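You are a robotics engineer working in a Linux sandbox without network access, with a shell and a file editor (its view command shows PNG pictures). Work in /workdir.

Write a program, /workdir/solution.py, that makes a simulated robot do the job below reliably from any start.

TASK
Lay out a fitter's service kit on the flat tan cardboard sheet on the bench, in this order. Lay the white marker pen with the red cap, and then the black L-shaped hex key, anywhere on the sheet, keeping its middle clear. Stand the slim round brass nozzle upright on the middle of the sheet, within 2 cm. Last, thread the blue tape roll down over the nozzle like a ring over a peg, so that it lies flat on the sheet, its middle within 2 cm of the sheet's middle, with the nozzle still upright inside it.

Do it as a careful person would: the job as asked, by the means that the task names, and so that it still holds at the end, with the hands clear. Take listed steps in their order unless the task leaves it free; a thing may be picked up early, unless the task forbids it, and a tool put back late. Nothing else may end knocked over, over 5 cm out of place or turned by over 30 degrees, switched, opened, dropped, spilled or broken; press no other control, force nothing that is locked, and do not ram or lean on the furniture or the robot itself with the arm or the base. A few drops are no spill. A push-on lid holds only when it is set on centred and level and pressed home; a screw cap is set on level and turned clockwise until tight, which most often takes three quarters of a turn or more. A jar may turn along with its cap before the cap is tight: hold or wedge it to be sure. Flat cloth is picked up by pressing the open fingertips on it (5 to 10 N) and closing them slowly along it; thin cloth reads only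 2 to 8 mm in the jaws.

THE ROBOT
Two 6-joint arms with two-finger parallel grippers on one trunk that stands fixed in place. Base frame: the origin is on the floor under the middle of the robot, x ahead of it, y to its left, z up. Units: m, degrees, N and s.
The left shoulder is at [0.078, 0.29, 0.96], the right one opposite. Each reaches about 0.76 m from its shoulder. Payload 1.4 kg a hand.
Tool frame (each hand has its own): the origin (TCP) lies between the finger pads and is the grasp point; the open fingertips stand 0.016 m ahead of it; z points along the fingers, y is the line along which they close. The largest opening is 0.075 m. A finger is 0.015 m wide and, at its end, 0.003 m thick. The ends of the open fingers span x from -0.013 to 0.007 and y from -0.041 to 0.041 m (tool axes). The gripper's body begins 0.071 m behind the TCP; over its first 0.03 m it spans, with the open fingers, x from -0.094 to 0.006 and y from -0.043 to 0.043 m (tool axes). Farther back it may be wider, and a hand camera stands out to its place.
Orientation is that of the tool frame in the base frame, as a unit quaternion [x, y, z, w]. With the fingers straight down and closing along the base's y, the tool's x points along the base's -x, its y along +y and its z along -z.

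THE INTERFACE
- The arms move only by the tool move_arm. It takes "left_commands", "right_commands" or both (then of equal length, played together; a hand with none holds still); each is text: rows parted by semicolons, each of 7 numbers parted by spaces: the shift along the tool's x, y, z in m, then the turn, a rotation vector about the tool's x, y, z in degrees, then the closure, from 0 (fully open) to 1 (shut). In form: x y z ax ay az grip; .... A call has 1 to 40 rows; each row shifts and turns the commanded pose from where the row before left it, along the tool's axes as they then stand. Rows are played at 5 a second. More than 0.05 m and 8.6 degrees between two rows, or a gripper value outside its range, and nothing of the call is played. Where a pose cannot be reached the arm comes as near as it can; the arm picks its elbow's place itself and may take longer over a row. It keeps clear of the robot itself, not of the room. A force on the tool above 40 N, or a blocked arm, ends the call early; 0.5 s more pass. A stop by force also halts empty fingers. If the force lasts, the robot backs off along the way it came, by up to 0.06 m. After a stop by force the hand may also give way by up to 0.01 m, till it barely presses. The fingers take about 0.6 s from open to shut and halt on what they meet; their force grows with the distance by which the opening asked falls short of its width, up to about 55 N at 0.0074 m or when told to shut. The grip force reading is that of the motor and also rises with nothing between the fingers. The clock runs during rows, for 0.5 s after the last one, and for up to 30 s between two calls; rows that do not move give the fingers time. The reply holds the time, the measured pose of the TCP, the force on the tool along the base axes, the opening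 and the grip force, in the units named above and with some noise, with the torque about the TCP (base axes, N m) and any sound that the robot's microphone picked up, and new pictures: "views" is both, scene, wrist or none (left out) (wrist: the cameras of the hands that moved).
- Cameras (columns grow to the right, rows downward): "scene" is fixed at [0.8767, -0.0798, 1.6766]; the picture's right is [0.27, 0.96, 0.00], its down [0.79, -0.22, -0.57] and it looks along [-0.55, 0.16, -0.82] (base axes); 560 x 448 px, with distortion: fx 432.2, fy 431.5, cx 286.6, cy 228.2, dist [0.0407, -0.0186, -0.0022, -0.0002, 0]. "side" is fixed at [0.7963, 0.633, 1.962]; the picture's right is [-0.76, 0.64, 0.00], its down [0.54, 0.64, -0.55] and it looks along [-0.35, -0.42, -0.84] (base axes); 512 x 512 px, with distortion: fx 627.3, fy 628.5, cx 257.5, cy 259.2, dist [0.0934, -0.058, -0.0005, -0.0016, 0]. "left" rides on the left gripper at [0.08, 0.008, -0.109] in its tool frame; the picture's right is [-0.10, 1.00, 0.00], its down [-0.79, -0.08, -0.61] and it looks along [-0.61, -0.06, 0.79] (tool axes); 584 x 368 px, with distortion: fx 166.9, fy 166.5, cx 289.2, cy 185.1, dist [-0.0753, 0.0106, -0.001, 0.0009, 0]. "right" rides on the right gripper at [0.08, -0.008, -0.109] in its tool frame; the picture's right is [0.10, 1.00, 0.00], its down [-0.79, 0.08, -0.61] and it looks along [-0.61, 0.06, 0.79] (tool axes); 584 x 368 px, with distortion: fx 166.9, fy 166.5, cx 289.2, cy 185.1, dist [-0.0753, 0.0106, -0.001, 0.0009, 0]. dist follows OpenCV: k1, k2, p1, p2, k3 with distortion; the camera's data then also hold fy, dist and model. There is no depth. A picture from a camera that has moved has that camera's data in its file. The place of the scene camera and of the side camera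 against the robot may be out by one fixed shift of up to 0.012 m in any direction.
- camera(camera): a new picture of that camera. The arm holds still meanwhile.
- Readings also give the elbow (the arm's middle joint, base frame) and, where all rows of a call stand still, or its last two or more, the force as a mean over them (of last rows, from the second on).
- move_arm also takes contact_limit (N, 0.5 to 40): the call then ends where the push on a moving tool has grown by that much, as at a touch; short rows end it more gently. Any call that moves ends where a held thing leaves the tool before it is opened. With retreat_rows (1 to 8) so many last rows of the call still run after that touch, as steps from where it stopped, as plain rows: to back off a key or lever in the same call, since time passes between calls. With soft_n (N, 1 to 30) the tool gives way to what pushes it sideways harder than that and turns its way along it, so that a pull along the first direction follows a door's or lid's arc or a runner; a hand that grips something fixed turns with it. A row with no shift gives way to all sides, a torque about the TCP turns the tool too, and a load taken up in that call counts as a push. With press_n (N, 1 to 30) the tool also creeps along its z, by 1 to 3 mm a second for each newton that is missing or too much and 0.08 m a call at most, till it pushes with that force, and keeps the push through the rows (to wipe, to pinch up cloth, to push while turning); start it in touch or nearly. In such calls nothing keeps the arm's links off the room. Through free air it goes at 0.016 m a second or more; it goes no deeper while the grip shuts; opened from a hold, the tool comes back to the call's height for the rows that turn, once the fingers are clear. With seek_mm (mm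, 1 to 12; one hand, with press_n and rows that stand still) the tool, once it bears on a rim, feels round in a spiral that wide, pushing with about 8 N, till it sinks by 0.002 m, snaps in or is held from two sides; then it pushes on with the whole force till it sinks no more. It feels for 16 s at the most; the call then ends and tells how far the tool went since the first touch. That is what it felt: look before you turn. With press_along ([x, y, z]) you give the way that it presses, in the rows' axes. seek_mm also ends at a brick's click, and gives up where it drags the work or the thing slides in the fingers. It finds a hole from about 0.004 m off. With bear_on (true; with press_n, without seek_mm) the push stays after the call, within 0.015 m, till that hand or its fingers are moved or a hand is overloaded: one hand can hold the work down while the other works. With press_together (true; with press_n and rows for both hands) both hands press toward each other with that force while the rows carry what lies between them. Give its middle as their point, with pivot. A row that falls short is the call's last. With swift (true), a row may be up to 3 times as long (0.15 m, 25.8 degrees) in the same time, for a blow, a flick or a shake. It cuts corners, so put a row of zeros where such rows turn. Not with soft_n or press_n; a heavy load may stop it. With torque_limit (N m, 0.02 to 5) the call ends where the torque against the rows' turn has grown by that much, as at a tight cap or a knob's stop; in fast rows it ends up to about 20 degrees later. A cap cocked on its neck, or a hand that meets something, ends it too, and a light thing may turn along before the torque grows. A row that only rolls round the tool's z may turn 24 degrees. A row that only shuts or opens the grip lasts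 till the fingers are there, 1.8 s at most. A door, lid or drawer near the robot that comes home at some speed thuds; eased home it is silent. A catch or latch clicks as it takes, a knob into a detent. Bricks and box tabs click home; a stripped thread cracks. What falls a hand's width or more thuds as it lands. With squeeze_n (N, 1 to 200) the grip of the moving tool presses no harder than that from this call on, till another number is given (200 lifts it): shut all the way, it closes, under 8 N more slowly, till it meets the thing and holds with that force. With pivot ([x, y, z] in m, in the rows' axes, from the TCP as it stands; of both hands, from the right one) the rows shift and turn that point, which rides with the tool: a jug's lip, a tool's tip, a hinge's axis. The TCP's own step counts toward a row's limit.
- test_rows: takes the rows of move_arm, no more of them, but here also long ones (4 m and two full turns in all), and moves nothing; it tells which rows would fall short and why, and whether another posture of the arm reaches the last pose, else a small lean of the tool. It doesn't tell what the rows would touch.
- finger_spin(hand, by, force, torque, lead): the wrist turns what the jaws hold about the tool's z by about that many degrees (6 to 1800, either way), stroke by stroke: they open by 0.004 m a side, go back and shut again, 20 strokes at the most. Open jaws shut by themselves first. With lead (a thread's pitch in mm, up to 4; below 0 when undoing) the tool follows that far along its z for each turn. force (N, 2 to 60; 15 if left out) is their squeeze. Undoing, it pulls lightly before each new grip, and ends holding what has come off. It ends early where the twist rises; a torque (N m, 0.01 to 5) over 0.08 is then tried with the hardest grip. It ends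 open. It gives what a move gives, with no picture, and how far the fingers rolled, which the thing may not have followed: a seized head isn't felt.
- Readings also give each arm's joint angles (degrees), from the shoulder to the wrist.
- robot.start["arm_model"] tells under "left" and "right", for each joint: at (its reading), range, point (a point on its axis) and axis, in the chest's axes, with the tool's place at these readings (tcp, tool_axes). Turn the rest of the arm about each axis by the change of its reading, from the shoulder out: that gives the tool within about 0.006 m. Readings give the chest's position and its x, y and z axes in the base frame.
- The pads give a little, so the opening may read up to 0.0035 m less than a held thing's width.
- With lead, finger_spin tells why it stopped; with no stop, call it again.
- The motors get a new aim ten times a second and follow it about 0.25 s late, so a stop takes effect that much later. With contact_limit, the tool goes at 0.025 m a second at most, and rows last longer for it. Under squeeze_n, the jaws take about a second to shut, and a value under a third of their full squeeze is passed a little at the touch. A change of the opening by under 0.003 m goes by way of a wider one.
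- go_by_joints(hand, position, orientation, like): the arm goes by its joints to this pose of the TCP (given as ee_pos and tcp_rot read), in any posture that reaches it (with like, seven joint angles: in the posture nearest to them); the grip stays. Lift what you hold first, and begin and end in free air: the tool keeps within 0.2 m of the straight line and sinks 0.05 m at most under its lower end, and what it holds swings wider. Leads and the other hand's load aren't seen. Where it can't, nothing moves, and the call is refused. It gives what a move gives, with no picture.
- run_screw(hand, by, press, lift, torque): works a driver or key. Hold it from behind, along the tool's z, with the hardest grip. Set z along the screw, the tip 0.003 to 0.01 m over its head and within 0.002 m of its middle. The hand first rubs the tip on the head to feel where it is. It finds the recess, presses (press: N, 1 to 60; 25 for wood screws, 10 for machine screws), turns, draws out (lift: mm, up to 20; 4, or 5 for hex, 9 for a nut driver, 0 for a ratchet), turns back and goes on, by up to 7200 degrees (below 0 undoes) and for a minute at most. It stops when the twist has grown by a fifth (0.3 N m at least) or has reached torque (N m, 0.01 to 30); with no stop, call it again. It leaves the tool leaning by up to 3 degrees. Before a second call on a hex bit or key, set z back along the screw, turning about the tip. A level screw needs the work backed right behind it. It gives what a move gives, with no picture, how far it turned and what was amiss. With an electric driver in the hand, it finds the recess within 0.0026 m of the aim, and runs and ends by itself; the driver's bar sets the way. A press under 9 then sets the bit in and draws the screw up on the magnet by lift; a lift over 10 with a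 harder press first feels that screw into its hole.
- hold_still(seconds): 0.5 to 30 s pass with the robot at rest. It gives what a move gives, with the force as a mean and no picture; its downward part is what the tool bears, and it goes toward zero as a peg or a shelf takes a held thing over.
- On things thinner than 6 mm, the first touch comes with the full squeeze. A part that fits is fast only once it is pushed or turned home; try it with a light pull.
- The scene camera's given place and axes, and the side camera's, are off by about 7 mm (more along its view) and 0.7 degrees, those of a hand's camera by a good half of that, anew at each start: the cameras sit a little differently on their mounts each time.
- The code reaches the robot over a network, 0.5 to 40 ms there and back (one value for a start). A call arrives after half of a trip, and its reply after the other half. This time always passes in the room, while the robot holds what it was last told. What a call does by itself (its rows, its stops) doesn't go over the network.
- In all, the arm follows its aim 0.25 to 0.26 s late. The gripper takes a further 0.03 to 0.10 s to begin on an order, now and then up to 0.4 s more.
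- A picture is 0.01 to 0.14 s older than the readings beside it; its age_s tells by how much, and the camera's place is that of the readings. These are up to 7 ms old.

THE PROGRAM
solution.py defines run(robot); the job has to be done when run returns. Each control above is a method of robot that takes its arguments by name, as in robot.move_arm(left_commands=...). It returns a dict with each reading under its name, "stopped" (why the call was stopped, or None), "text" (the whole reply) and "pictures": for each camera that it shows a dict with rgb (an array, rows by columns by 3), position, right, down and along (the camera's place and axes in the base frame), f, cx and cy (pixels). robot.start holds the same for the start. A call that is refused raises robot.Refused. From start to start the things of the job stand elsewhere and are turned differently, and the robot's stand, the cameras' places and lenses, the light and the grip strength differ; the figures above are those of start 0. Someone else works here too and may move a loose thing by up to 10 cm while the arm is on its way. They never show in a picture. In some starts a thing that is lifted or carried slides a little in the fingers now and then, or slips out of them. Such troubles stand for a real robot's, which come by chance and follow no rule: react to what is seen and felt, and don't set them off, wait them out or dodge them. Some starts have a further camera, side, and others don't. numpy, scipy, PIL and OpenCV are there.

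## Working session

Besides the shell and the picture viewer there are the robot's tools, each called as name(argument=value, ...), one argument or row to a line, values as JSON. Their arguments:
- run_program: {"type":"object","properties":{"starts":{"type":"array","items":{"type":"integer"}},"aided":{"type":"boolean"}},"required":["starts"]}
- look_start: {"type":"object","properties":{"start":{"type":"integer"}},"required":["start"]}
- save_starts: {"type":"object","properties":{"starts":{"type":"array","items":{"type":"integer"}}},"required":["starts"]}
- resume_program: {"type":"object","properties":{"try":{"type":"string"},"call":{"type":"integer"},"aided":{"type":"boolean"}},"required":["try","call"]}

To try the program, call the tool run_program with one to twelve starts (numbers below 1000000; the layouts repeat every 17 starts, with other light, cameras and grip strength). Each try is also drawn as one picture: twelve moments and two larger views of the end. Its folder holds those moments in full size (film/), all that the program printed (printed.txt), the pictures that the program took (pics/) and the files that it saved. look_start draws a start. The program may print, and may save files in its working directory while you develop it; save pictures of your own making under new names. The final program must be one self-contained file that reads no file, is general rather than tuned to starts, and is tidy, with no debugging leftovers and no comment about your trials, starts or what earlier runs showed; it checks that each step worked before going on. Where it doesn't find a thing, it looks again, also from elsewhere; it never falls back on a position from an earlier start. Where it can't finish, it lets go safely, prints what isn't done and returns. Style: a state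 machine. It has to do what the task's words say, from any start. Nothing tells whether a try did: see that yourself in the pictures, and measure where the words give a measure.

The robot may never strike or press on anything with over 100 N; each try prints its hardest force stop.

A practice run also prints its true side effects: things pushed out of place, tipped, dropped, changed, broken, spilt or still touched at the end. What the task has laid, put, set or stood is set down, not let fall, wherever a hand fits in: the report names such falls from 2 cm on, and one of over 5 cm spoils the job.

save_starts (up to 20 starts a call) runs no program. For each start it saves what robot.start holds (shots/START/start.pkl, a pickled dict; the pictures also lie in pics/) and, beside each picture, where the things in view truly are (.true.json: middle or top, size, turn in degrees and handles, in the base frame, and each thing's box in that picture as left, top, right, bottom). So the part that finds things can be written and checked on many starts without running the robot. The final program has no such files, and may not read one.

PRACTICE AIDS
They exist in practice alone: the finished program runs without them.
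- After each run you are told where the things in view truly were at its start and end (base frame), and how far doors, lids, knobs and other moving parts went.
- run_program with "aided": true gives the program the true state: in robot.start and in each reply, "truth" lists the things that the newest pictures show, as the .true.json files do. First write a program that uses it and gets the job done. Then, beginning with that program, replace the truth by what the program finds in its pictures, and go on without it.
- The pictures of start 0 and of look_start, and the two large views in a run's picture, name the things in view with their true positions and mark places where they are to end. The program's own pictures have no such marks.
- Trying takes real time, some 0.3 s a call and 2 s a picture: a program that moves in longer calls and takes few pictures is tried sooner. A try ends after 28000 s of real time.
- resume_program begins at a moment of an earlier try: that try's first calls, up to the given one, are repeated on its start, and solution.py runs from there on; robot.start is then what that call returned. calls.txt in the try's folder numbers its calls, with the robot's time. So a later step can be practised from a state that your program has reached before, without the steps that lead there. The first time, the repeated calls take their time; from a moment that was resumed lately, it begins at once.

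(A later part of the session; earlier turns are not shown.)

```bash
cd /workdir && cat src/g_arm.py src/f_plan.py
```

```text
# ------------------------------------------------------------------ motion

class Arm:
    """Moves one soft arm along true tool poses, allowing for the friction in its joints."""

    FRICTION = radians([0.2, 0.75, 0.42, 0.27, 0.34, 0.3])  # how far each joint trails its command
    ROWS_PER_CALL = 40

    def __init__(self, robot, world, side):
        self.robot, self.world, self.side = robot, world, side
        self.chain = world.chains[side]
        self.opening = FULL_OPENING
        self.bias = np.zeros(6)  # what the joints lack wherever they go
        self.trim = np.zeros(6)  # what they lack besides, just here
        self.start_afresh()

    @property
    def tool(self):
        return self.world.tool(self.side)

    @property
    def gap(self):
        return self.world.gap(self.side)

    @property
    def angles(self):
        return self.world.angles(self.side)

    def posture(self, tool):
        return self.world.calibration.angles(self.side, [tool])[0][0]

    def start_afresh(self):
        """Take the arm's present posture for the commanded one, as it is at first and after a stop."""
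        self.aim = self.angles
        self.lead = np.zeros(6)
        self.commanded = self.chain.forward(self.aim)[0]

    def rows_to(self, posture, opening):
        self.lead = np.clip(self.lead + (posture - self.aim) / radians(0.12), -1, 1)
        self.aim, self.opening = posture, opening
        target = self.chain.forward(posture + self.bias + self.trim + self.FRICTION * self.lead)[0]
        step = inv(self.commanded) @ target
        count = 1 + int(max(norm(step[:3, 3]) / 0.048, norm(turn_of(step)) / radians(8.3)))
        turn, shift = turn_of(step) / count, step[:3, 3] / count
        self.commanded = target
        closure = np.clip(1 - opening / FULL_OPENING, 0, 1)
        return [(*(shift @ pose(turn=turn * done)[:3, :3]), *np.degrees(turn), closure) for done in range(count)]

    def play(self, postures, openings):
        rows = [" ".join(f"{value:.6f}" for value in row)
                for posture, opening in zip(postures, openings) for row in self.rows_to(posture, opening)]
        for first in range(0, len(rows), self.ROWS_PER_CALL):
            try:
                reply = self.robot.move_arm(**{f"{self.side}_commands": "; ".join(rows[first:first + self.ROWS_PER_CALL])})
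            except self.robot.Refused as refusal:
                self.start_afresh()
                raise Trouble(f"a move was refused: {refusal}") from refusal
            self.world.readings.update(reply)
            if reply["stopped"] or "out of reach" in reply["text"]:
                self.start_afresh()
                raise Trouble(reply["stopped"] or "a pose was out of reach")

    def follow(self, path, speed=0.16, opening=None):
        """Go through the tool poses, easing in and out."""
        path = np.array([self.tool, *path])
        postures, room = self.world.calibration.angles(self.side, path)
        postures[0] = self.aim = self.angles
        if room[1:].min() < -radians(10):
            raise Trouble("a pose is out of reach")
        swings = norm(turn_of(inv(path[:-1]) @ path[1:]), axis=1)
        times = np.r_[0, np.cumsum(np.maximum(distance(path[:-1], path[1:]) / speed, swings / radians(26)) + 1e-6)]
        phase = np.linspace(0, 1, 3 + int(5 * times[-1]))[1:]
        eased = (phase - 0.6 * np.sin(2 * np.pi * phase) / (2 * np.pi)) * times[-1]
        postures = np.transpose([np.interp(eased, times, joint) for joint in postures.T])
        self.play(postures, [self.opening if opening is None else opening] * len(postures))

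    def travel(self, path, speed, opening=None):
        """A long move through free air, which shows what the joints lack."""
        self.trim[:] = 0
        self.follow(path, speed, opening)
        self.bias += 0.25 * np.clip(self.aim - self.angles, -radians(1), radians(1))
        if distance(self.tool, path[-1]) > 0.03:
            raise Trouble("the hand is held up on its way")

    def straight(self, goal, speed=0.04):
        start = self.tool
        twist = np.r_[goal[:3, 3] - start[:3, 3], turn_of(goal @ inv(start))]
        self.follow([nudged(start, twist * part, start[:3, 3]) for part in np.linspace(0.2, 1, 5)], speed)

    def rise(self, height):
        self.trim[:] = 0
        self.straight(raised(self.tool, height))

    def settle(self, goal, within):
        """Work off what the tool is short of the goal, in free air."""
        posture = self.posture(goal)
        for attempt in range(5):
            if distance(self.tool, goal) < within and norm(turn_of(inv(goal) @ self.tool)) < radians(1):
                return
            if attempt and distance(self.tool, goal) > 0.014:
                raise Trouble("the hand is held up")
            self.trim = np.clip(self.trim + 0.6 * (self.aim - self.angles), -radians(2), radians(2))
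            self.aim = self.angles
            self.play([posture] * 2, [self.opening] * 2)

    def touch_down(self, goal):
        """Sink toward the goal in small steps till the hand is borne. Returns how far above the goal that is."""
        height = self.tool[2, 3] - goal[2, 3]
        while True:
            height -= 0.0025
            self.play([self.posture(raised(goal, height))] * 2, [self.opening] * 2)
            reached = self.tool[2, 3] - goal[2, 3]
            if reached - height > (0.0045 if height < -0.002 else 0.012):
                break
            if height < -0.05:
                raise Trouble("the hand meets no ground")
        self.aim = self.posture(raised(goal, reached - 0.002))
        self.play([self.aim] * 2, [self.opening] * 2)
        return reached

    def ease_up(self):
        """Rise just till the fingertips are off the ground."""
        start = self.tool
        self.aim = self.angles
        for height in (0.0012, 0.0024, 0.0036, 0.005):
            self.play([self.posture(raised(start, height))] * 2, [self.opening] * 2)
            if self.tool[2, 3] > start[2, 3] + 0.001:
                return

    def work_fingers(self, gently_to, then, speed):
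        count = 1 + int(5 * abs(gently_to - self.gap) / speed)
        self.play([self.aim] * (count + 2), [*np.linspace(self.gap, gently_to, count + 1)[1:], then, then])

    def open(self, opening):
        self.work_fingers(opening, opening, speed=0.018)

    def shut(self, width):
        """Close on a thing of this width; anew if the fingers halt with hardly any force."""
        for _ in range(3):
            self.work_fingers(width + 0.005, 0, speed=0.03)
            if self.world.readings[f"{self.side}_finger_force"] > 15:
                return


# ---------------------------------------------------------------- planning

HOVER = 0.06
SAG = 0.012  # how far a moving hand and its load may hang below their path
MIDDLE_KEPT_CLEAR = 0.075
BLOCKED, IMPOSSIBLE = 40.0, 1000.0  # costs: touching another thing of the kit, and out of reach


class Trouble(Exception):
    """A step has not gone as it should."""


@dataclass
class Grip:
    """A way to hold a thing."""
    in_hand: np.ndarray  # the thing's pose in the tool frame
    width: float
    opening: float
    on_ground: bool      # do the fingertips go right down to the bench?
    cost: float


@dataclass
class Transfer:
    """A way to move a thing."""
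    cost: float = IMPOSSIBLE
    side: str = None
    grip: Grip = None
    pick: np.ndarray = None  # the tool's pose as it takes the thing


def grips(thing, rest):
    """The ways to take a thing that rests this way."""

    def around(points, headings, tilts, rolls, tip_height, width, openings, easiest, extra=0.0):
        options = product(enumerate(points), headings, tilts, rolls, enumerate(openings))
        for (rank, point), heading, tilt, roll, (narrow, opening) in options:
            point = apply(rest, [point])[0]
            tool = tool_pose((0, 0, 0), *radians([heading, tilt, roll]))
            tool[2, 3] = tip_height - lowest(tool, hand_balls(opening)[0])
            # The fingers' middle line is to pass through the point.
            tip, line = apply(tool, [(0, 0, 0.0155)])[0], tool[:3, :3] @ (0.3, 0, 1)
            tool[:2, 3] = (point - tip - line * (point[2] - tip[2]) / line[2])[:2]
            cost = extra + 0.3 * rank + 0.4 * narrow + ((tilt - easiest) / 30) ** 2 + abs(roll) / 15
            yield Grip(inv(tool) @ rest, width, opening, tip_height == 0, cost)

    if thing is MARKER:
        return list(around([(x, 0, 0) for x in (0, 0.012, -0.02, 0.03)], (0, 180), range(-10, 41, 10),
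                           (0, -12, 12, -24, 24), 0, 0.018, (0.044, 0.032), 12))
    if thing is KEY:
        long_leg = [(x, KEY_BEND[1], 0) for x in (0, 0.012, -0.02)]
        short_leg = [KEY_TOE - (0, 0.012, 0)]
        return [*around(long_leg, (0, 180), range(-10, 41, 5), (0,), 0, 0.005, (0.03, 0.02), 8),
                *around(short_leg, (90, 270), range(-10, 41, 5), (0,), 0, 0.005, (0.022,), 8, extra=2.5)]
    if thing is TAPE:
        return list(around([(0, TAPE_WALL, 0.002)], (0, 180), range(0, 51, 5), (0,), 0.005, 0.018, (0.044, 0.034), 15))
    if thing.is_round(rest):
        return list(around([(0, 0, -0.007)], (0,), range(0, 46, 5), (0,), 0.009, 0.022, (0.05, 0.038), 22))
    return list(around([(0, 0, 0.016)], (0, 180), range(-40, 46, 5), (0,), 0, 0.014, (0.042, 0.032), 0))


class Planner:
    """Weighs up tool poses for one arm against its reach and what is in the way."""

    def __init__(self, world, side=None, ignoring=()):
        self.world, self.side = world, side
        others = [thing.balls_at(frame) for thing, frame in world.places.items() if thing not in ignoring]
        self.others = np.vstack(others + [(0, 0, 9, 0)])
        self.tree = cKDTree(self.others[:, :3])

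    def crowding(self, frames, balls):
        """What it costs to have these balls in each of the frames, for nearness to other things."""
        points = apply(frames, balls[:, :3])
        distances, nearest = self.tree.query(points, distance_upper_bound=0.1)
        to_kit = (distances - self.others[nearest % len(self.others), 3] - balls[:, 3]).min(-1)
        to_clutter = (self.world.clutter.clearance(points) - balls[:, 3]).min(-1)
        return (8 * np.maximum(0, 1 - to_kit / 0.02) ** 2 + BLOCKED * (to_kit < 0.001)
                + 3 * np.maximum(0, 1 - to_clutter / 0.03) ** 2)

    def strain(self, tools, opening, load=None, least_room=radians(3)):
        """What each tool pose costs, with the load's balls given in the tool frame."""
        ends, rest = hand_balls(opening)
        height = lowest(tools, rest)
        wrist = apply(tools, [(0, 0, -0.25)])[:, 0, 0]
        possible = (height > 0.007) & (wrist > 0.175)  # clear of the bench and of the robot's own chest
        room = np.zeros(len(tools))
        room[possible] = self.world.calibration.angles(self.side, tools[possible])[1]
        possible &= room > least_room
        cost = 2 * ramp(room, radians(18), 0) ** 2 + 2 * ramp(height, 0.025, 0) ** 2 + ramp(wrist, 0.22, 0.175)
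        cost[possible] += self.crowding(tools[possible], np.vstack([ends, rest] + ([] if load is None else [load])))
        for failed in self.world.failed_poses:
            cost += 2 * np.exp(-(distance(tools, failed) / 0.03) ** 2 - np.sum((tools - failed) ** 2, (1, 2)) / 0.1)
        return np.where(possible, cost, IMPOSSIBLE)

    def access(self, frames, ways):
        """For each grip and each pose of the thing, the cost of having the hand there and above it."""
        costs = np.zeros((len(ways), len(frames)))
        for opening in {grip.opening for grip in ways}:
            chosen = [index for index, grip in enumerate(ways) if grip.opening == opening]
            tools = np.concatenate([frames @ inv(ways[index].in_hand) for index in chosen])
            cost = self.strain(tools, opening)
            possible = cost < IMPOSSIBLE
            cost[possible] += self.strain(raised(tools[possible], HOVER), opening)
            costs[chosen] = cost.reshape(len(chosen), len(frames))
        return costs

    def transfer(self, thing, goals, goal_costs):
        """The cheapest way to bring the thing to one of the goals."""
        frame = self.world.places[thing]
        rest = thing.rest_of(frame)
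        frames = frame @ turns(10) if thing.is_round(rest) else frame[None]
        ways = grips(thing, rest)
        picking = self.access(frames, ways) + [[grip.cost] for grip in ways]
        best = Transfer()
        for index in np.argsort(picking.min(1)):
            if picking[index].min() + goal_costs.min(initial=IMPOSSIBLE) >= best.cost:
                break
            grip = ways[index]
            total = picking[index].min() + (self.access(goals, [grip])[0] + goal_costs).min()
            if total < best.cost:
                best = Transfer(total, self.side, grip, frames[picking[index].argmin()] @ inv(grip.in_hand))
        return best

    def onward(self, ways, frames, goals, goal_costs):
        """For each of these poses of a thing, the cost of bringing it on from there to one of the goals."""
        placing = (self.access(goals, ways) + goal_costs).min(1, initial=IMPOSSIBLE) + [grip.cost for grip in ways]
        best = np.argsort(placing)[:12]
        return (self.access(frames, [ways[index] for index in best]) + placing[best, None]).min(0)

    def viewpoint(self, spot, height, heading):
        """A tool pose near this heading from which the hand's camera sees the spot, or None."""
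        options = list(product(radians([0, -20, 20, -45, 45]), range(10, 46, 5), (0, 0.04, 0.08, 0.14)))
        tools = np.array([tool_pose((spot[0] - back * np.cos(heading + swing), spot[1] - back * np.sin(heading + swing),
                                     height), heading + swing, radians(tilt)) for swing, tilt, back in options])
        costs = self.strain(tools, FULL_OPENING) + [abs(swing) + abs(tilt - 20) / 50 + 8 * back
                                                    for swing, tilt, back in options]
        return tools[costs.argmin()] if costs.min() < IMPOSSIBLE else None

    def route(self, start, goal, opening, least_height, load=None):
        """Tool poses from start to goal: round or over what is in the way, and no higher than need be."""
        along = np.linspace(0, 1, 21)
        headings = heading_of(start), heading_of(goal)
        first, last = (level(0, 0, 0, -heading) @ end for heading, end in zip(headings, (start, goal)))
        line = np.array([level(0, 0, 0, np.interp(part, (0, 1), headings)) @ first
                         @ pose(turn=part * turn_of(inv(first) @ last)) for part in along])
        line[:, :3, 3] = np.linspace(start[:3, 3], goal[:3, 3], len(along))
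        if load is None:
            line[:, 2, 3] = np.maximum(line[:, 2, 3], least_height)
        else:
            line[:, 2, 3] += least_height - lowest(line, load)
        across = np.cross(goal[:3, 3] - start[:3, 3], (0, 0, 1))
        rises = np.array([0, 0.012, 0.025, 0.04, 0.055, 0.075, 0.1, 0.13])

        def strain(tools):
            return self.strain(raised(tools, -SAG), opening, load, least_room=-radians(1))

        best_cost, best = IMPOSSIBLE, None
        for bow in (0, 0.15, -0.15, 0.3, -0.3):
            if 2 * abs(bow) >= best_cost:
                break
            path = line.copy()
            path[:, :3, 3] += bow * np.sin(np.pi * along)[:, None] * across
            costs = strain(np.concatenate([raised(path, rise) for rise in rises]))
            rise = rises[(costs.reshape(len(rises), -1) + 25 * rises[:, None]).argmin(0)]
            rise = ndimage.uniform_filter1d(ndimage.maximum_filter1d(rise, 5), 3, mode="nearest")
            path[:, 2, 3] += rise
            cost = strain(path[2:-1]).max() + 30 * rise.max() + 2 * abs(bow)
            if load is not None:
                cost += 5 * ramp(self.world.off_bench(path[:, :3, 3]), 0, 0.04).mean()
            if cost < best_cost:
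                best_cost, best = cost, path
        if best is None:
            raise Trouble("the arm finds no way there")
        return [*best[strain(best) < IMPOSSIBLE], goal]


def turns(step):
    """Turns about the vertical, all the way round in steps of so many degrees."""
    return np.array([level(0, 0, 0, radians(yaw)) for yaw in range(0, 360, step)])


def room_on_sheet(thing, frames, sheet):
    """How far a thing in each of these poses stays within the sheet's edges and out of its middle."""
    points = apply(inv(sheet) @ frames, thing.balls[:, :3])[..., :2]
    room = np.minimum((SHEET_HALF - abs(points)).min(-1), norm(points, axis=-1) - MIDDLE_KEPT_CLEAR)
    return (room - thing.balls[:, 3]).min(-1)


def goals_on_sheet(planner, thing, rest):
    """The poses that the task allows for the thing, and what each costs."""
    sheet = planner.world.sheet
    if thing in (NOZZLE, TAPE):
        frames = sheet @ turns(10) @ thing.rests[0]
        return frames, planner.crowding(frames, thing.balls)
    frames = np.concatenate([sheet @ level(x, y) @ turns(15) @ rest
                             for x, y in product((0, -0.025, 0.025), (0.11, 0.12, -0.11, -0.12))])
    room = room_on_sheet(thing, frames, sheet)
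    frames, room = frames[room > 0.009], room[room > 0.009]
    return frames, 1.5 * ramp(room, 0.022, 0.005) ** 2 + planner.crowding(frames, thing.balls)


def goals_aside(planner, thing, rest):
    """Poses on the free bench beside the sheet, and what each costs."""
    world = planner.world
    spots = world.clutter.cells[::3, ::4, 0].reshape(-1, 3)
    beside = (abs(apply(inv(world.sheet), spots)[:, :2]) - SHEET_HALF).max(1) > thing.radius + 0.01
    spots = spots[beside][np.argsort(world.off_bench(spots[beside]))[:24]]
    frames = np.concatenate([level(*spot) @ turns(20) @ rest for spot in spots])
    return frames, (3 * distance(frames, world.sheet) + 20 * ramp(world.off_bench(frames[:, :3, 3]), 0, 0.05)
                    + planner.crowding(frames, thing.balls))
```

```bash
cd /workdir && cat src/a_geometry.py src/b_shapes.py src/c_vision.py
```

```text
"""Lay out a fitter's service kit on the cardboard sheet.

A state machine (class Job) moves one thing at a time: marker, hex key, nozzle,
tape roll. Before each step it looks at what is really done, so a thing that
was moved, missed or dropped is simply taken up again.

Poses are 4 x 4 matrices in the bench frame: the base frame, raised so that
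z = 0 is the top of the bench. Lengths are in m and angles in radians. The
sheet's edges serve as a calibration target: each picture of them corrects
what the arms read and where the cameras are thought to be.
"""

from contextlib import suppress
from dataclasses import dataclass
from enum import Enum, auto
from functools import cached_property
from itertools import product

import cv2
import numpy as np
from numpy import radians
from numpy.linalg import inv, norm
from scipy import ndimage
from scipy.linalg import block_diag
from scipy.optimize import least_squares
from scipy.spatial import ConvexHull, cKDTree
from scipy.spatial.transform import Rotation

SIDES = {"left": 1, "right": -1}
BENCH_HEIGHT, BENCH_HEIGHT_DOUBT = 0.76, 0.02
WORK_AREA = np.array([[0.2, -0.7], [0.8, 0.7]])
SHEET_HALF = np.array([0.085, 0.16])
SHEET_TOP = 0.003
FULL_OPENING = 0.075


# ---------------------------------------------------------------- geometry

def pose(position=(0, 0, 0), turn=(0, 0, 0)):
    """The pose with this position and rotation vector."""
    matrix = np.eye(4)
    matrix[:3, :3] = cv2.Rodrigues(np.array(turn, float))[0]
    matrix[:3, 3] = position
    return matrix


def level(x, y, z=0.0, yaw=0.0):
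    return pose((x, y, z), (0, 0, yaw))


def raised(frame, height):
    return level(0, 0, height) @ frame


def nudged(frame, twist, centre):
    """The frame turned about centre by twist[3:], then shifted by twist[:3]."""
    return pose(centre + twist[:3], twist[3:]) @ pose(-centre) @ frame


def apply(frames, points):
    """Points given in a frame, or in each of a stack of frames, as seen from outside."""
    return np.asarray(points) @ np.swapaxes(frames[..., :3, :3], -1, -2) + frames[..., None, :3, 3]


def turn_of(frames):
    return Rotation.from_matrix(frames[..., :3, :3]).as_rotvec()


def distance(a, b):
    return norm(a[..., :3, 3] - b[..., :3, 3], axis=-1)


def unit(vectors):
    return vectors / (norm(vectors, axis=-1, keepdims=True) + 1e-12)


def ramp(value, low, high):
    return np.clip((value - low) / (high - low), 0, 1)


class Chain:
    """Kinematics of one arm in the base frame, for stacks of postures."""

    def __init__(self, start, side):
        model = start["arm_model"][side]
        chest = pose(start["chest position"], turn_of(np.array(start["chest axes"]).T))
        self.joints = np.flatnonzero(norm(model["axis"], axis=1) > 0.5)
        self.zero = radians(model["at"])[self.joints]
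        self.low, self.high = radians(model["range"])[self.joints].T
        self.low[2] += radians(20)  # the elbow is never to be stretched
        self.points = apply(chest, model["point"])[self.joints]
        self.axes = unit(np.array(model["axis"])[self.joints] @ chest[:3, :3].T)
        self.tool = chest @ pose(model["tcp"], turn_of(np.array(model["tool_axes"]).T))
        self.twists = np.zeros((6, 4, 4))
        for twist, axis, point in zip(self.twists, self.axes, self.points):
            twist[:3, :3] = np.cross(np.eye(3), axis)
            twist[:3, 3] = np.cross(point, axis)
        self.working = radians([0, 50, 70, 45, 90, 0])

    def forward(self, angles):
        """The tool's pose and its Jacobian."""
        turns = np.asarray(angles) - self.zero
        frame, axes, points = np.eye(4), [], []
        for joint, twist in enumerate(self.twists):
            turn = turns[..., joint, None, None]
            frame = frame @ (np.eye(4) + np.sin(turn) * twist + (1 - np.cos(turn)) * (twist @ twist))
            axes.append(frame[..., :3, :3] @ self.axes[joint])
            points.append(frame[..., :3, :3] @ self.points[joint] + frame[..., :3, 3])
        tool, axes, points = frame @ self.tool, np.stack(axes, -2), np.stack(points, -2)
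        columns = np.concatenate([np.cross(axes, tool[..., None, :3, 3] - points), axes], -1)
        return tool, np.swapaxes(columns, -1, -2)

    def inverse(self, tools):
        """Joint angles for a stack of tool poses, and which of the poses they truly give."""
        angles = np.tile(self.working, (len(tools), 1))
        weight = np.array([1, 1, 1, 0.2, 0.2, 0.2])[:, None]
        unsolved = np.arange(len(tools))
        for _ in range(30):
            if not len(unsolved):
                break
            here, jacobian = self.forward(angles[unsolved])
            goal = tools[unsolved]
            error = np.c_[goal[:, :3, 3] - here[:, :3, 3], turn_of(goal @ inv(here))][..., None] * weight
            far = norm(error, axis=(1, 2)) > 5e-5
            unsolved, error, jacobian = unsolved[far], error[far], jacobian[far] * weight
            transposed = np.swapaxes(jacobian, 1, 2)
            step = np.linalg.solve(transposed @ jacobian + 1e-4 * np.eye(6), transposed @ error)[..., 0]
            step /= np.maximum(1, abs(step).max(1, keepdims=True) / 0.4)
            angles[unsolved] = np.clip(angles[unsolved] + step, self.low - 0.15, self.high + 0.15)
        return angles, ~np.isin(np.arange(len(tools)), unsolved)

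    def room(self, angles):
        """How far the joints are from the nearest of their limits."""
        return np.minimum(angles - self.low, self.high - angles).min(-1)


# ------------------------------------------------------------------ shapes

def circle(centre, axis, radius, count=16):
    across = np.linalg.svd(np.array([axis], float))[2][1:]
    angles = np.linspace(0, 2 * np.pi, count, endpoint=False)
    return np.array(centre) + radius * np.c_[np.cos(angles), np.sin(angles)] @ across


def rod(start, end, radius, end_radius=None, count=16):
    """Corner points of a cylinder or cone."""
    axis = np.subtract(end, start)
    return np.vstack([circle(start, axis, radius, count), circle(end, axis, end_radius or radius, count)])


def beads(start, end, radius, count):
    """A row of balls, as rows of x, y, z and radius."""
    return np.c_[np.linspace(start, end, count), np.full(count, radius)]


def gaps(balls, others):
    return norm(balls[:, None, :3] - others[:, :3], axis=-1) - balls[:, 3:] - others[:, 3]


def lowest(frames, balls):
    """The height of the lowest point of the balls, in a frame or in each of a stack of frames."""
    return (apply(frames, balls[:, :3])[..., 2] - balls[:, 3]).min(-1)


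FINGER_FRONT = 0.005
FINGER_SECTIONS = np.array([  # z, back edge (x) and thickness, in the tool frame
    [0.0155, -0.005, 0.0015], [-0.002, -0.0165, 0.0055], [-0.0105, -0.0225, 0.008],
    [-0.0325, -0.04, 0.0175], [-0.052, -0.075, 0.025], [-0.064, -0.09, 0.025]])


def finger_parts(gap):
    """Convex pieces of both fingers in the tool frame."""
    return [np.array([(x, sign * (gap / 2 + y), z) for z, back, thickness in FINGER_SECTIONS[i:i + 2]
                      for x in (back, FINGER_FRONT) for y in (0, thickness)])
            for sign in (1, -1) for i in range(len(FINGER_SECTIONS) - 1)]


HAND_BODY = [np.array(list(product((-0.094, 0.006), (-0.047, 0.047), (-0.064, -0.1)))),
             rod((-0.044, 0, -0.1), (-0.044, 0, -0.26), 0.04, 0.085),
             rod((-0.02, 0, -0.12), (0.11, 0, -0.12), 0.025)]


def hand_balls(gap):
    """Balls on the hand's skin in the tool frame: those of the fingers' ends, and those of the rest."""
    heights = np.array([0.0155, 0.007, -0.002, -0.011, -0.021, -0.032, -0.043, -0.054, -0.064])
    backs, thicknesses = (np.interp(-heights, -FINGER_SECTIONS[:, 0], FINGER_SECTIONS[:, i]) for i in (1, 2))
    balls = [beads((back, sign * (gap / 2 + thickness), z), (FINGER_FRONT, sign * (gap / 2 + thickness), z),
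                   0, 2 + int(-back / 0.018))
             for z, back, thickness in zip(heights, backs, thicknesses) for sign in (1, -1)]
    balls += [beads((x, -0.04, -0.08), (x, 0.04, -0.08), 0.01, 4) for x in (-0.086, -0.002)]
    balls += [[(0.083, 0, -0.114, 0.021), (-0.044, 0, -0.13, 0.035), (-0.044, 0, -0.19, 0.06)]]
    balls = np.vstack(balls)
    ends = balls[:, 2] > -0.025
    return balls[ends], balls[~ends]


def tool_pose(position, heading, tilt, roll=0.0):
    """Fingers down, then tilted to point toward the heading, then rolled about the heading."""
    return level(*position, heading) @ pose(turn=(roll, 0, 0)) @ pose(turn=(0, np.pi - tilt, 0))


def heading_of(tool):
    return np.arctan2(-tool[..., 0, 1], tool[..., 1, 1])


@dataclass(eq=False)
class Thing:
    """A thing of the kit, in its own frame, whose origin is about its centre of mass."""
    name: str
    colour: str         # the map of View in which it shows
    parts: list         # convex pieces of that colour
    holes: list         # convex pieces that hide the colour
    probes: np.ndarray  # points that always show the colour
    anchor: tuple       # the middle of its largest patch of colour
    balls: np.ndarray   # its whole body
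    rests: list         # the ways it can lie on a level surface
    likeness: float     # the least likeness of silhouette that counts as a sighting
    perches: tuple = ()  # the ways it can lie on the tape roll, should it fall there

    @property
    def radius(self):
        return (norm(self.balls[:, :3], axis=1) + self.balls[:, 3]).max()

    def balls_at(self, frame):
        return np.c_[apply(frame, self.balls[:, :3]), self.balls[:, 3]]

    def rest_of(self, frame):
        return max(self.rests, key=lambda rest: rest[2, :3] @ frame[2, :3])

    def is_perched(self, frame):
        return frame[2, 3] > self.rest_of(frame)[2, 3] + 2 * SHEET_TOP

    def is_round(self, rest):
        """Does it look the same at any heading, resting this way?"""
        return self in (NOZZLE, TAPE) and rest is self.rests[0]

    def apart(self, first, second):
        """How far its body lies from itself in two poses."""
        if self.is_round(self.rest_of(first)) and self.is_round(self.rest_of(second)):
            return distance(first, second)
        return norm(self.balls_at(first) - self.balls_at(second), axis=1).max()


MARKER = Thing(
    "marker pen", "red",
    parts=[rod((0.024, 0, 0), (0.0675, 0, 0), 0.009, 0.008), rod((-0.0675, 0, 0), (-0.058, 0, 0), 0.008)],
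    holes=[rod((-0.058, 0, 0), (0.024, 0, 0), 0.008)],
    probes=np.array([(x, 0, 0.005) for x in (-0.065, -0.062, 0.03, 0.04, 0.051, 0.062)]),
    anchor=(0.045, 0, 0),
    balls=beads((-0.059, 0, 0), (0.059, 0, 0), 0.009, 13),
    rests=[level(0, 0, 0.009)],
    likeness=0.8,
    perches=(level(0, 0, 0.034), *(pose((0, 0, 0.009 + 0.066 * abs(lean)), (0, lean, 0))
                                   for lean in (-0.34, -0.23, 0.23, 0.34))))

KEY_TIP, KEY_BEND, KEY_TOE = np.array([(-0.059, -0.005, 0), (0.0335, -0.005, 0), (0.0335, 0.0285, 0)])
KEY_BALLS = np.vstack([beads(KEY_TIP, KEY_BEND, 0.0025, 14), beads(KEY_BEND, KEY_TOE, 0.0025, 6)])
KEY = Thing(
    "hex key", "dark",
    parts=[rod(KEY_TIP, KEY_BEND - (0.004, 0, 0), 0.0027), rod(KEY_BEND + (0, 0.004, 0), KEY_TOE, 0.0027),
           rod(KEY_BEND - (0.005, 0, 0), KEY_BEND + (0, 0.005, 0), 0.0027)],
    holes=[],
    probes=KEY_BALLS[:, :3],
    anchor=(0, 0, 0),
    balls=KEY_BALLS,
    rests=[level(0, 0, 0.0025), pose((0, 0, 0.0025), (np.pi, 0, 0))],
    likeness=0.86)

NOZZLE_PROFILE = [(-0.025, 0.0075), (-0.0125, 0.0075), (-0.012, 0.0107), (-0.004, 0.0107), (0.0, 0.0059),
                  (0.016, 0.0059), (0.018, 0.0072), (0.025, 0.0057)]
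NOZZLE = Thing(
    "brass nozzle", "brass",
    parts=[rod((0, 0, z0), (0, 0, z1), r0, r1) for (z0, r0), (z1, r1) in zip(NOZZLE_PROFILE, NOZZLE_PROFILE[1:])],
    holes=[],
    probes=np.linspace((0, 0, -0.022), (0, 0, 0.022), 7),
    anchor=(0, 0, -0.002),
    balls=np.vstack([beads((0, 0, -0.018), (0, 0, 0.018), 0.007, 6), [(0, 0, -0.007, 0.011)]]),
    rests=[level(0, 0, 0.025), pose((0, 0, 0.0105), (0, radians(97), 0))],
    likeness=0.78)

TAPE_WALL = 0.047
TAPE = Thing(
    "tape roll", "blue",
    parts=[rod((0, 0, -0.0125), (0, 0, 0.0125), 0.056, count=48)],
    holes=[circle((0, 0, 0.0125), (0, 0, 1), 0.041, 48)],
    probes=circle((0, 0, 0.0125), (0, 0, 1), 0.049),
    anchor=(0, 0, 0.005),
    balls=np.vstack([np.c_[circle((0, 0, z), (0, 0, 1), TAPE_WALL, 30), np.full(30, 0.009)]
                     for z in (-0.0035, 0.0035)]),
    rests=[level(0, 0, 0.0125)],
    likeness=0.8)

KIT = (MARKER, KEY, NOZZLE, TAPE)


# ---------------------------------------------------------------- pictures

def disc(radius):
    return cv2.getStructuringElement(cv2.MORPH_ELLIPSE, (2 * radius + 1, 2 * radius + 1))


class View:
    """One picture, with its camera's pose and maps of the colours that matter."""

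    def __init__(self, name, picture):
        self.name = name
        self.rgb = np.asarray(picture["rgb"], np.float32)
        self.size = np.array(self.rgb.shape[1::-1])
        self.focal = np.array([picture["f"], picture.get("fy", picture["f"])], float)
        self.centre = np.array([picture["cx"], picture["cy"]], float)
        self.distortion = np.array(picture.get("dist", np.zeros(5)), float)
        axes = np.array([picture["right"], picture["down"], picture["along"]]).T
        self.given = pose(picture["position"], turn_of(axes))
        self.frame = raised(self.given, -BENCH_HEIGHT)
        self.hand = np.zeros(self.rgb.shape[:2], bool)

    def project(self, points):
        local = (np.asarray(points) - self.frame[:3, 3]) @ self.frame[:3, :3]
        depth = np.maximum(local[..., 2], 0.25 * norm(local, axis=-1) + 1e-9)
        x, y = local[..., 0] / depth + 9 * (local[..., 2] < 0), local[..., 1] / depth
        k1, k2, p1, p2, k3 = self.distortion
        r2 = x * x + y * y
        widest = 2 * np.sum((self.size / 2 / self.focal) ** 2)
        radial = np.polyval([k3, k2, k1, 1], np.minimum(r2, widest))
        bent = np.stack([x * radial + 2 * p1 * x * y + p2 * (r2 + 2 * x * x),
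                         y * radial + 2 * p2 * x * y + p1 * (r2 + 2 * y * y)], -1)
        return bent * self.focal + self.centre

    def rays(self, pixels):
        """Unit lines of sight, in the camera's axes."""
        bent = ((np.asarray(pixels, float) - self.centre) / self.focal).reshape(-1, 1, 2)
        flat = cv2.undistortPointsIter(bent, np.eye(3), self.distortion, None, None, (cv2.TERM_CRITERIA_COUNT, 30, 0))
        return unit(np.c_[flat[:, 0], np.ones(len(flat))])

    def on_plane(self, pixels, height):
        rays = self.rays(pixels) @ self.frame[:3, :3].T
        return self.frame[:3, 3] + rays * (height - self.frame[2, 3]) / np.minimum(rays[:, 2:], -1e-3)

    def sample(self, image, points):
        """The image's values where the points show; zero outside the picture."""
        pixels = np.rint(self.project(points)).astype(int)
        within = np.clip(pixels, 0, self.size - 1)
        values = image[within[..., 1], within[..., 0]]
        values[(pixels != within).any(-1)] = 0
        return values

    def pixel_size(self, point):
        return norm(point - self.frame[:3, 3]) / self.focal[0]

    def faces(self, points, least=0.3):
        """Are all the points in front of the camera, within the angle that has this cosine?"""
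        return np.all(unit(points - self.frame[:3, 3]) @ self.frame[:3, 2] > least)

    def draw(self, parts, frame, corner, size, scale=1.0, holes=()):
        """The silhouette of convex parts in the window that begins at pixel corner."""
        fine = 3
        canvas = np.zeros((size[1] * fine, size[0] * fine), np.uint8)
        pieces = [(apply(frame, piece), value) for group, value in ((parts, 255), (holes, 0)) for piece in group]
        if holes:
            pieces.sort(key=lambda pair: -norm(pair[0].mean(0) - self.frame[:3, 3]))
        for piece, value in pieces:
            pixels = (self.project(piece) - corner + 0.5) * scale * fine - 0.5
            outline = cv2.convexHull(np.rint(pixels * 16).astype(np.int32))
            cv2.fillConvexPoly(canvas, outline, value, cv2.LINE_AA, 4)
        return cv2.resize(canvas, tuple(size), interpolation=cv2.INTER_AREA).astype(np.float32) / 255

    def covered_by(self, balls):
        """The pixels in which these balls show."""
        canvas = np.zeros(self.hand.shape, np.uint8)
        if self.faces(balls[:, :3]):
            skin = unit(np.array(list(product((-1, 0, 1), repeat=3))))
            for pixels in self.project(balls[:, None, :3] + (balls[:, None, 3:] + 0.002) * skin):
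                cv2.fillConvexPoly(canvas, cv2.convexHull(np.rint(pixels).astype(np.int32)), 1)
        return canvas > 0

    @cached_property
    def balanced(self):
        """The picture in units of the bench's colour."""
        x, y = np.meshgrid(np.linspace(0.3, 0.6, 30), np.linspace(-0.55, 0.55, 110))
        colours = self.sample(self.rgb, np.c_[x.ravel(), y.ravel(), np.zeros(x.size)])
        grey = (colours.min(1) > np.maximum(70, 0.6 * colours.max(1))) & (colours[:, 2] > 0.93 * colours[:, 0])
        bench = np.median(colours[grey] if grey.sum() > 20 else self.rgb.reshape(-1, 3), axis=0)
        return (self.rgb + 4) / (bench + 4)

    def contrast(self, first, second):
        a, b = self.balanced[..., first], self.balanced[..., second]
        return (a - b) / np.maximum(a + b, 0.5)

    @cached_property
    def light(self):
        return self.balanced.max(2)

    @cached_property
    def red(self):
        return ramp(self.contrast(0, 1) - np.maximum(self.contrast(1, 2), 0), 0.1, 0.35)

    @cached_property
    def blue(self):
        return ramp(self.contrast(2, 0), 0.1, 0.3)

    @cached_property
    def brass(self):
        """Yellow beyond what cardboard of the same redness has, with the glints on it."""
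        excess = self.contrast(1, 2) - 1.6 * abs(self.contrast(0, 1))
        yellow = ramp(cv2.morphologyEx(np.maximum(excess, 0), cv2.MORPH_TOPHAT, np.ones((45, 45))), 0.03, 0.11)
        white = self.rgb.min(2)
        glint = ramp(white - cv2.medianBlur(white.astype(np.uint8), 41), 12, 30) * (white > 200)
        beside = cv2.dilate(cv2.erode(yellow, np.ones((3, 3))), disc(6))
        return cv2.morphologyEx(np.maximum(yellow, glint * beside), cv2.MORPH_CLOSE, disc(2))

    @cached_property
    def dark(self):
        """Thin dark things on a light ground."""
        ground = cv2.morphologyEx(cv2.GaussianBlur(self.light, (0, 0), 1), cv2.MORPH_CLOSE, np.ones((25, 25)))
        return ramp(self.light / ground, 0.8, 0.4) * (ground > 0.42) * ramp(self.contrast(2, 0), 0.35, 0.25) * (1 - self.red)

    @cached_property
    def tan(self):
        warm = self.contrast(0, 2)
        mask = (warm > 0.08) & (warm < 0.42) & (self.light > 0.8) & (self.red < 0.1)
        return cv2.morphologyEx(mask.astype(np.uint8), cv2.MORPH_OPEN, np.ones((3, 3)))

    @cached_property
    def bare(self):
        """Wide, smooth stretches of the bench's colour."""
        smooth = cv2.morphologyEx(cv2.GaussianBlur(self.light, (0, 0), 0.8), cv2.MORPH_GRADIENT, disc(2)) < 0.09
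        tinge = cv2.blur(np.maximum(abs(self.contrast(0, 1)), abs(self.contrast(1, 2))), (3, 3))
        mask = smooth & (tinge < 0.035) & (self.light > 0.6)
        return cv2.morphologyEx(mask.astype(np.uint8), cv2.MORPH_OPEN, disc(4))


def fit_silhouette(view, evidence, valid, parts, holes, frame_of, doubt):
    """Adjust the parameters of frame_of till the parts' silhouette covers the evidence.

    doubt holds each parameter's spread about zero. Returns the frame, the
    likeness (0 to 1) and the share of the silhouette that is in plain view.
    """
    doubt = np.asarray(doubt, float)
    values = np.zeros(len(doubt))
    corners = np.vstack(parts)
    pixels = view.project(apply(frame_of(values), corners))
    margin = 4 + 0.012 / view.pixel_size(frame_of(values)[:3, 3])
    low = np.clip(pixels.min(0) - margin, 0, view.size).astype(int)
    high = np.clip(pixels.max(0) + margin, 0, view.size).astype(int)
    inside = np.mean(((pixels >= 0) & (pixels < view.size)).all(1))
    if inside < 0.3:
        return frame_of(values), 0.0, 0.0
    coarse = 1 + int(np.sqrt(np.prod(high - low)) // 130)
    size = (high - low) // coarse
    window = np.s_[low[1]:low[1] + size[1] * coarse, low[0]:low[0] + size[0] * coarse]
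    seen, weight = (cv2.resize(image[window].astype(np.float32), tuple(size), interpolation=cv2.INTER_AREA)
                    for image in (evidence, valid))
    moves = [norm(view.project(apply(frame_of(step * 0.01), corners)) - pixels, axis=1).mean() / 0.01
             for step in np.diag(doubt)]
    steps = np.minimum(0.7 * coarse / (np.array(moves) + 1e-9), 1)

    def drawn(at):
        return view.draw(parts, frame_of(at * doubt), low, size, 1 / coarse, holes)

    def soft(image, blur):
        return cv2.GaussianBlur(image * weight, (0, 0), blur).ravel()

    for blur in (3, 3, 2, 2, 1.5, 1, 1, 1):
        error = soft(seen - drawn(values), blur)
        slopes = np.array([soft(drawn(values + step) - drawn(values - step), blur) / (2 * step.sum())
                           for step in np.diag(steps)])
        change = np.linalg.solve(slopes @ slopes.T + np.eye(len(doubt)), slopes @ error - values)
        values += change / max(1, abs(change / steps).max() / (3 * blur))
    model = drawn(values)
    reach = 2 * int(margin / coarse * 0.7) + 1
    near = cv2.dilate((model > 0.1).astype(np.uint8), np.ones((reach, reach)))
    ideal, real = soft(model, 1), soft(seen * near, 1)
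    likeness = unit(ideal) @ unit(real) * ramp(ideal @ real / (ideal @ ideal + 1e-9), 0, 0.5)
    return frame_of(values * doubt), likeness, inside * (model * weight).sum() / (model.sum() + 1e-9)


def measure_mount(view, tool, gap):
    """The hand camera's pose in the tool frame, from where the open fingers show; with the fit's likeness."""
    parts = finger_parts(gap)
    ends = [part for part in parts if part[:, 2].min() > -0.02]
    around = cv2.dilate((view.draw(ends, tool, (0, 0), view.size) > 0).astype(np.uint8), np.ones((29, 29)))
    fingers, likeness, _ = fit_silhouette(
        view, ramp(view.light, 0.75, 0.45), around, [part for part in parts if part[:, 2].min() > -0.055], [],
        lambda change: nudged(tool, change, tool[:3, 3]), [0.01] * 3 + [0.004] * 3)
    return inv(fingers) @ view.frame, likeness


def edge_rays(view, mask):
    """Lines of sight to those points of the mask's outline where cardboard borders on the bench."""
    outlines = cv2.findContours(mask.astype(np.uint8), cv2.RETR_EXTERNAL, cv2.CHAIN_APPROX_NONE)[0]
    if not outlines:
        return np.zeros((0, 3))
    pixels = np.vstack(outlines)[::2, 0]
    slope_y, slope_x = np.gradient(cv2.GaussianBlur(mask.astype(np.float32), (0, 0), 2))
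    outward = -unit(np.stack([slope_x, slope_y], -1)[pixels[:, 1], pixels[:, 0]])
    offsets = np.arange(-4, 4.1, 0.5)
    across = (pixels[:, None] + outward[:, None] * offsets[:, None]).T[::-1]
    warmth = ndimage.map_coordinates(view.balanced[..., 0] - view.balanced[..., 2], across, order=1)
    light = ndimage.map_coordinates(view.light, across, order=1)
    inner, outer = warmth[:2].mean(0), warmth[-2:].mean(0)
    clean = (inner - outer > 0.15) & (abs(outer) < 0.15) & (light.min(0) > 0.65)
    if not clean.any():
        return np.zeros((0, 3))
    crossing = offsets[0] - 0.25 + 0.5 * ramp(warmth[:, clean], outer[clean], inner[clean]).sum(0)
    return view.rays(pixels[clean] + outward[clean] * crossing[:, None])
```

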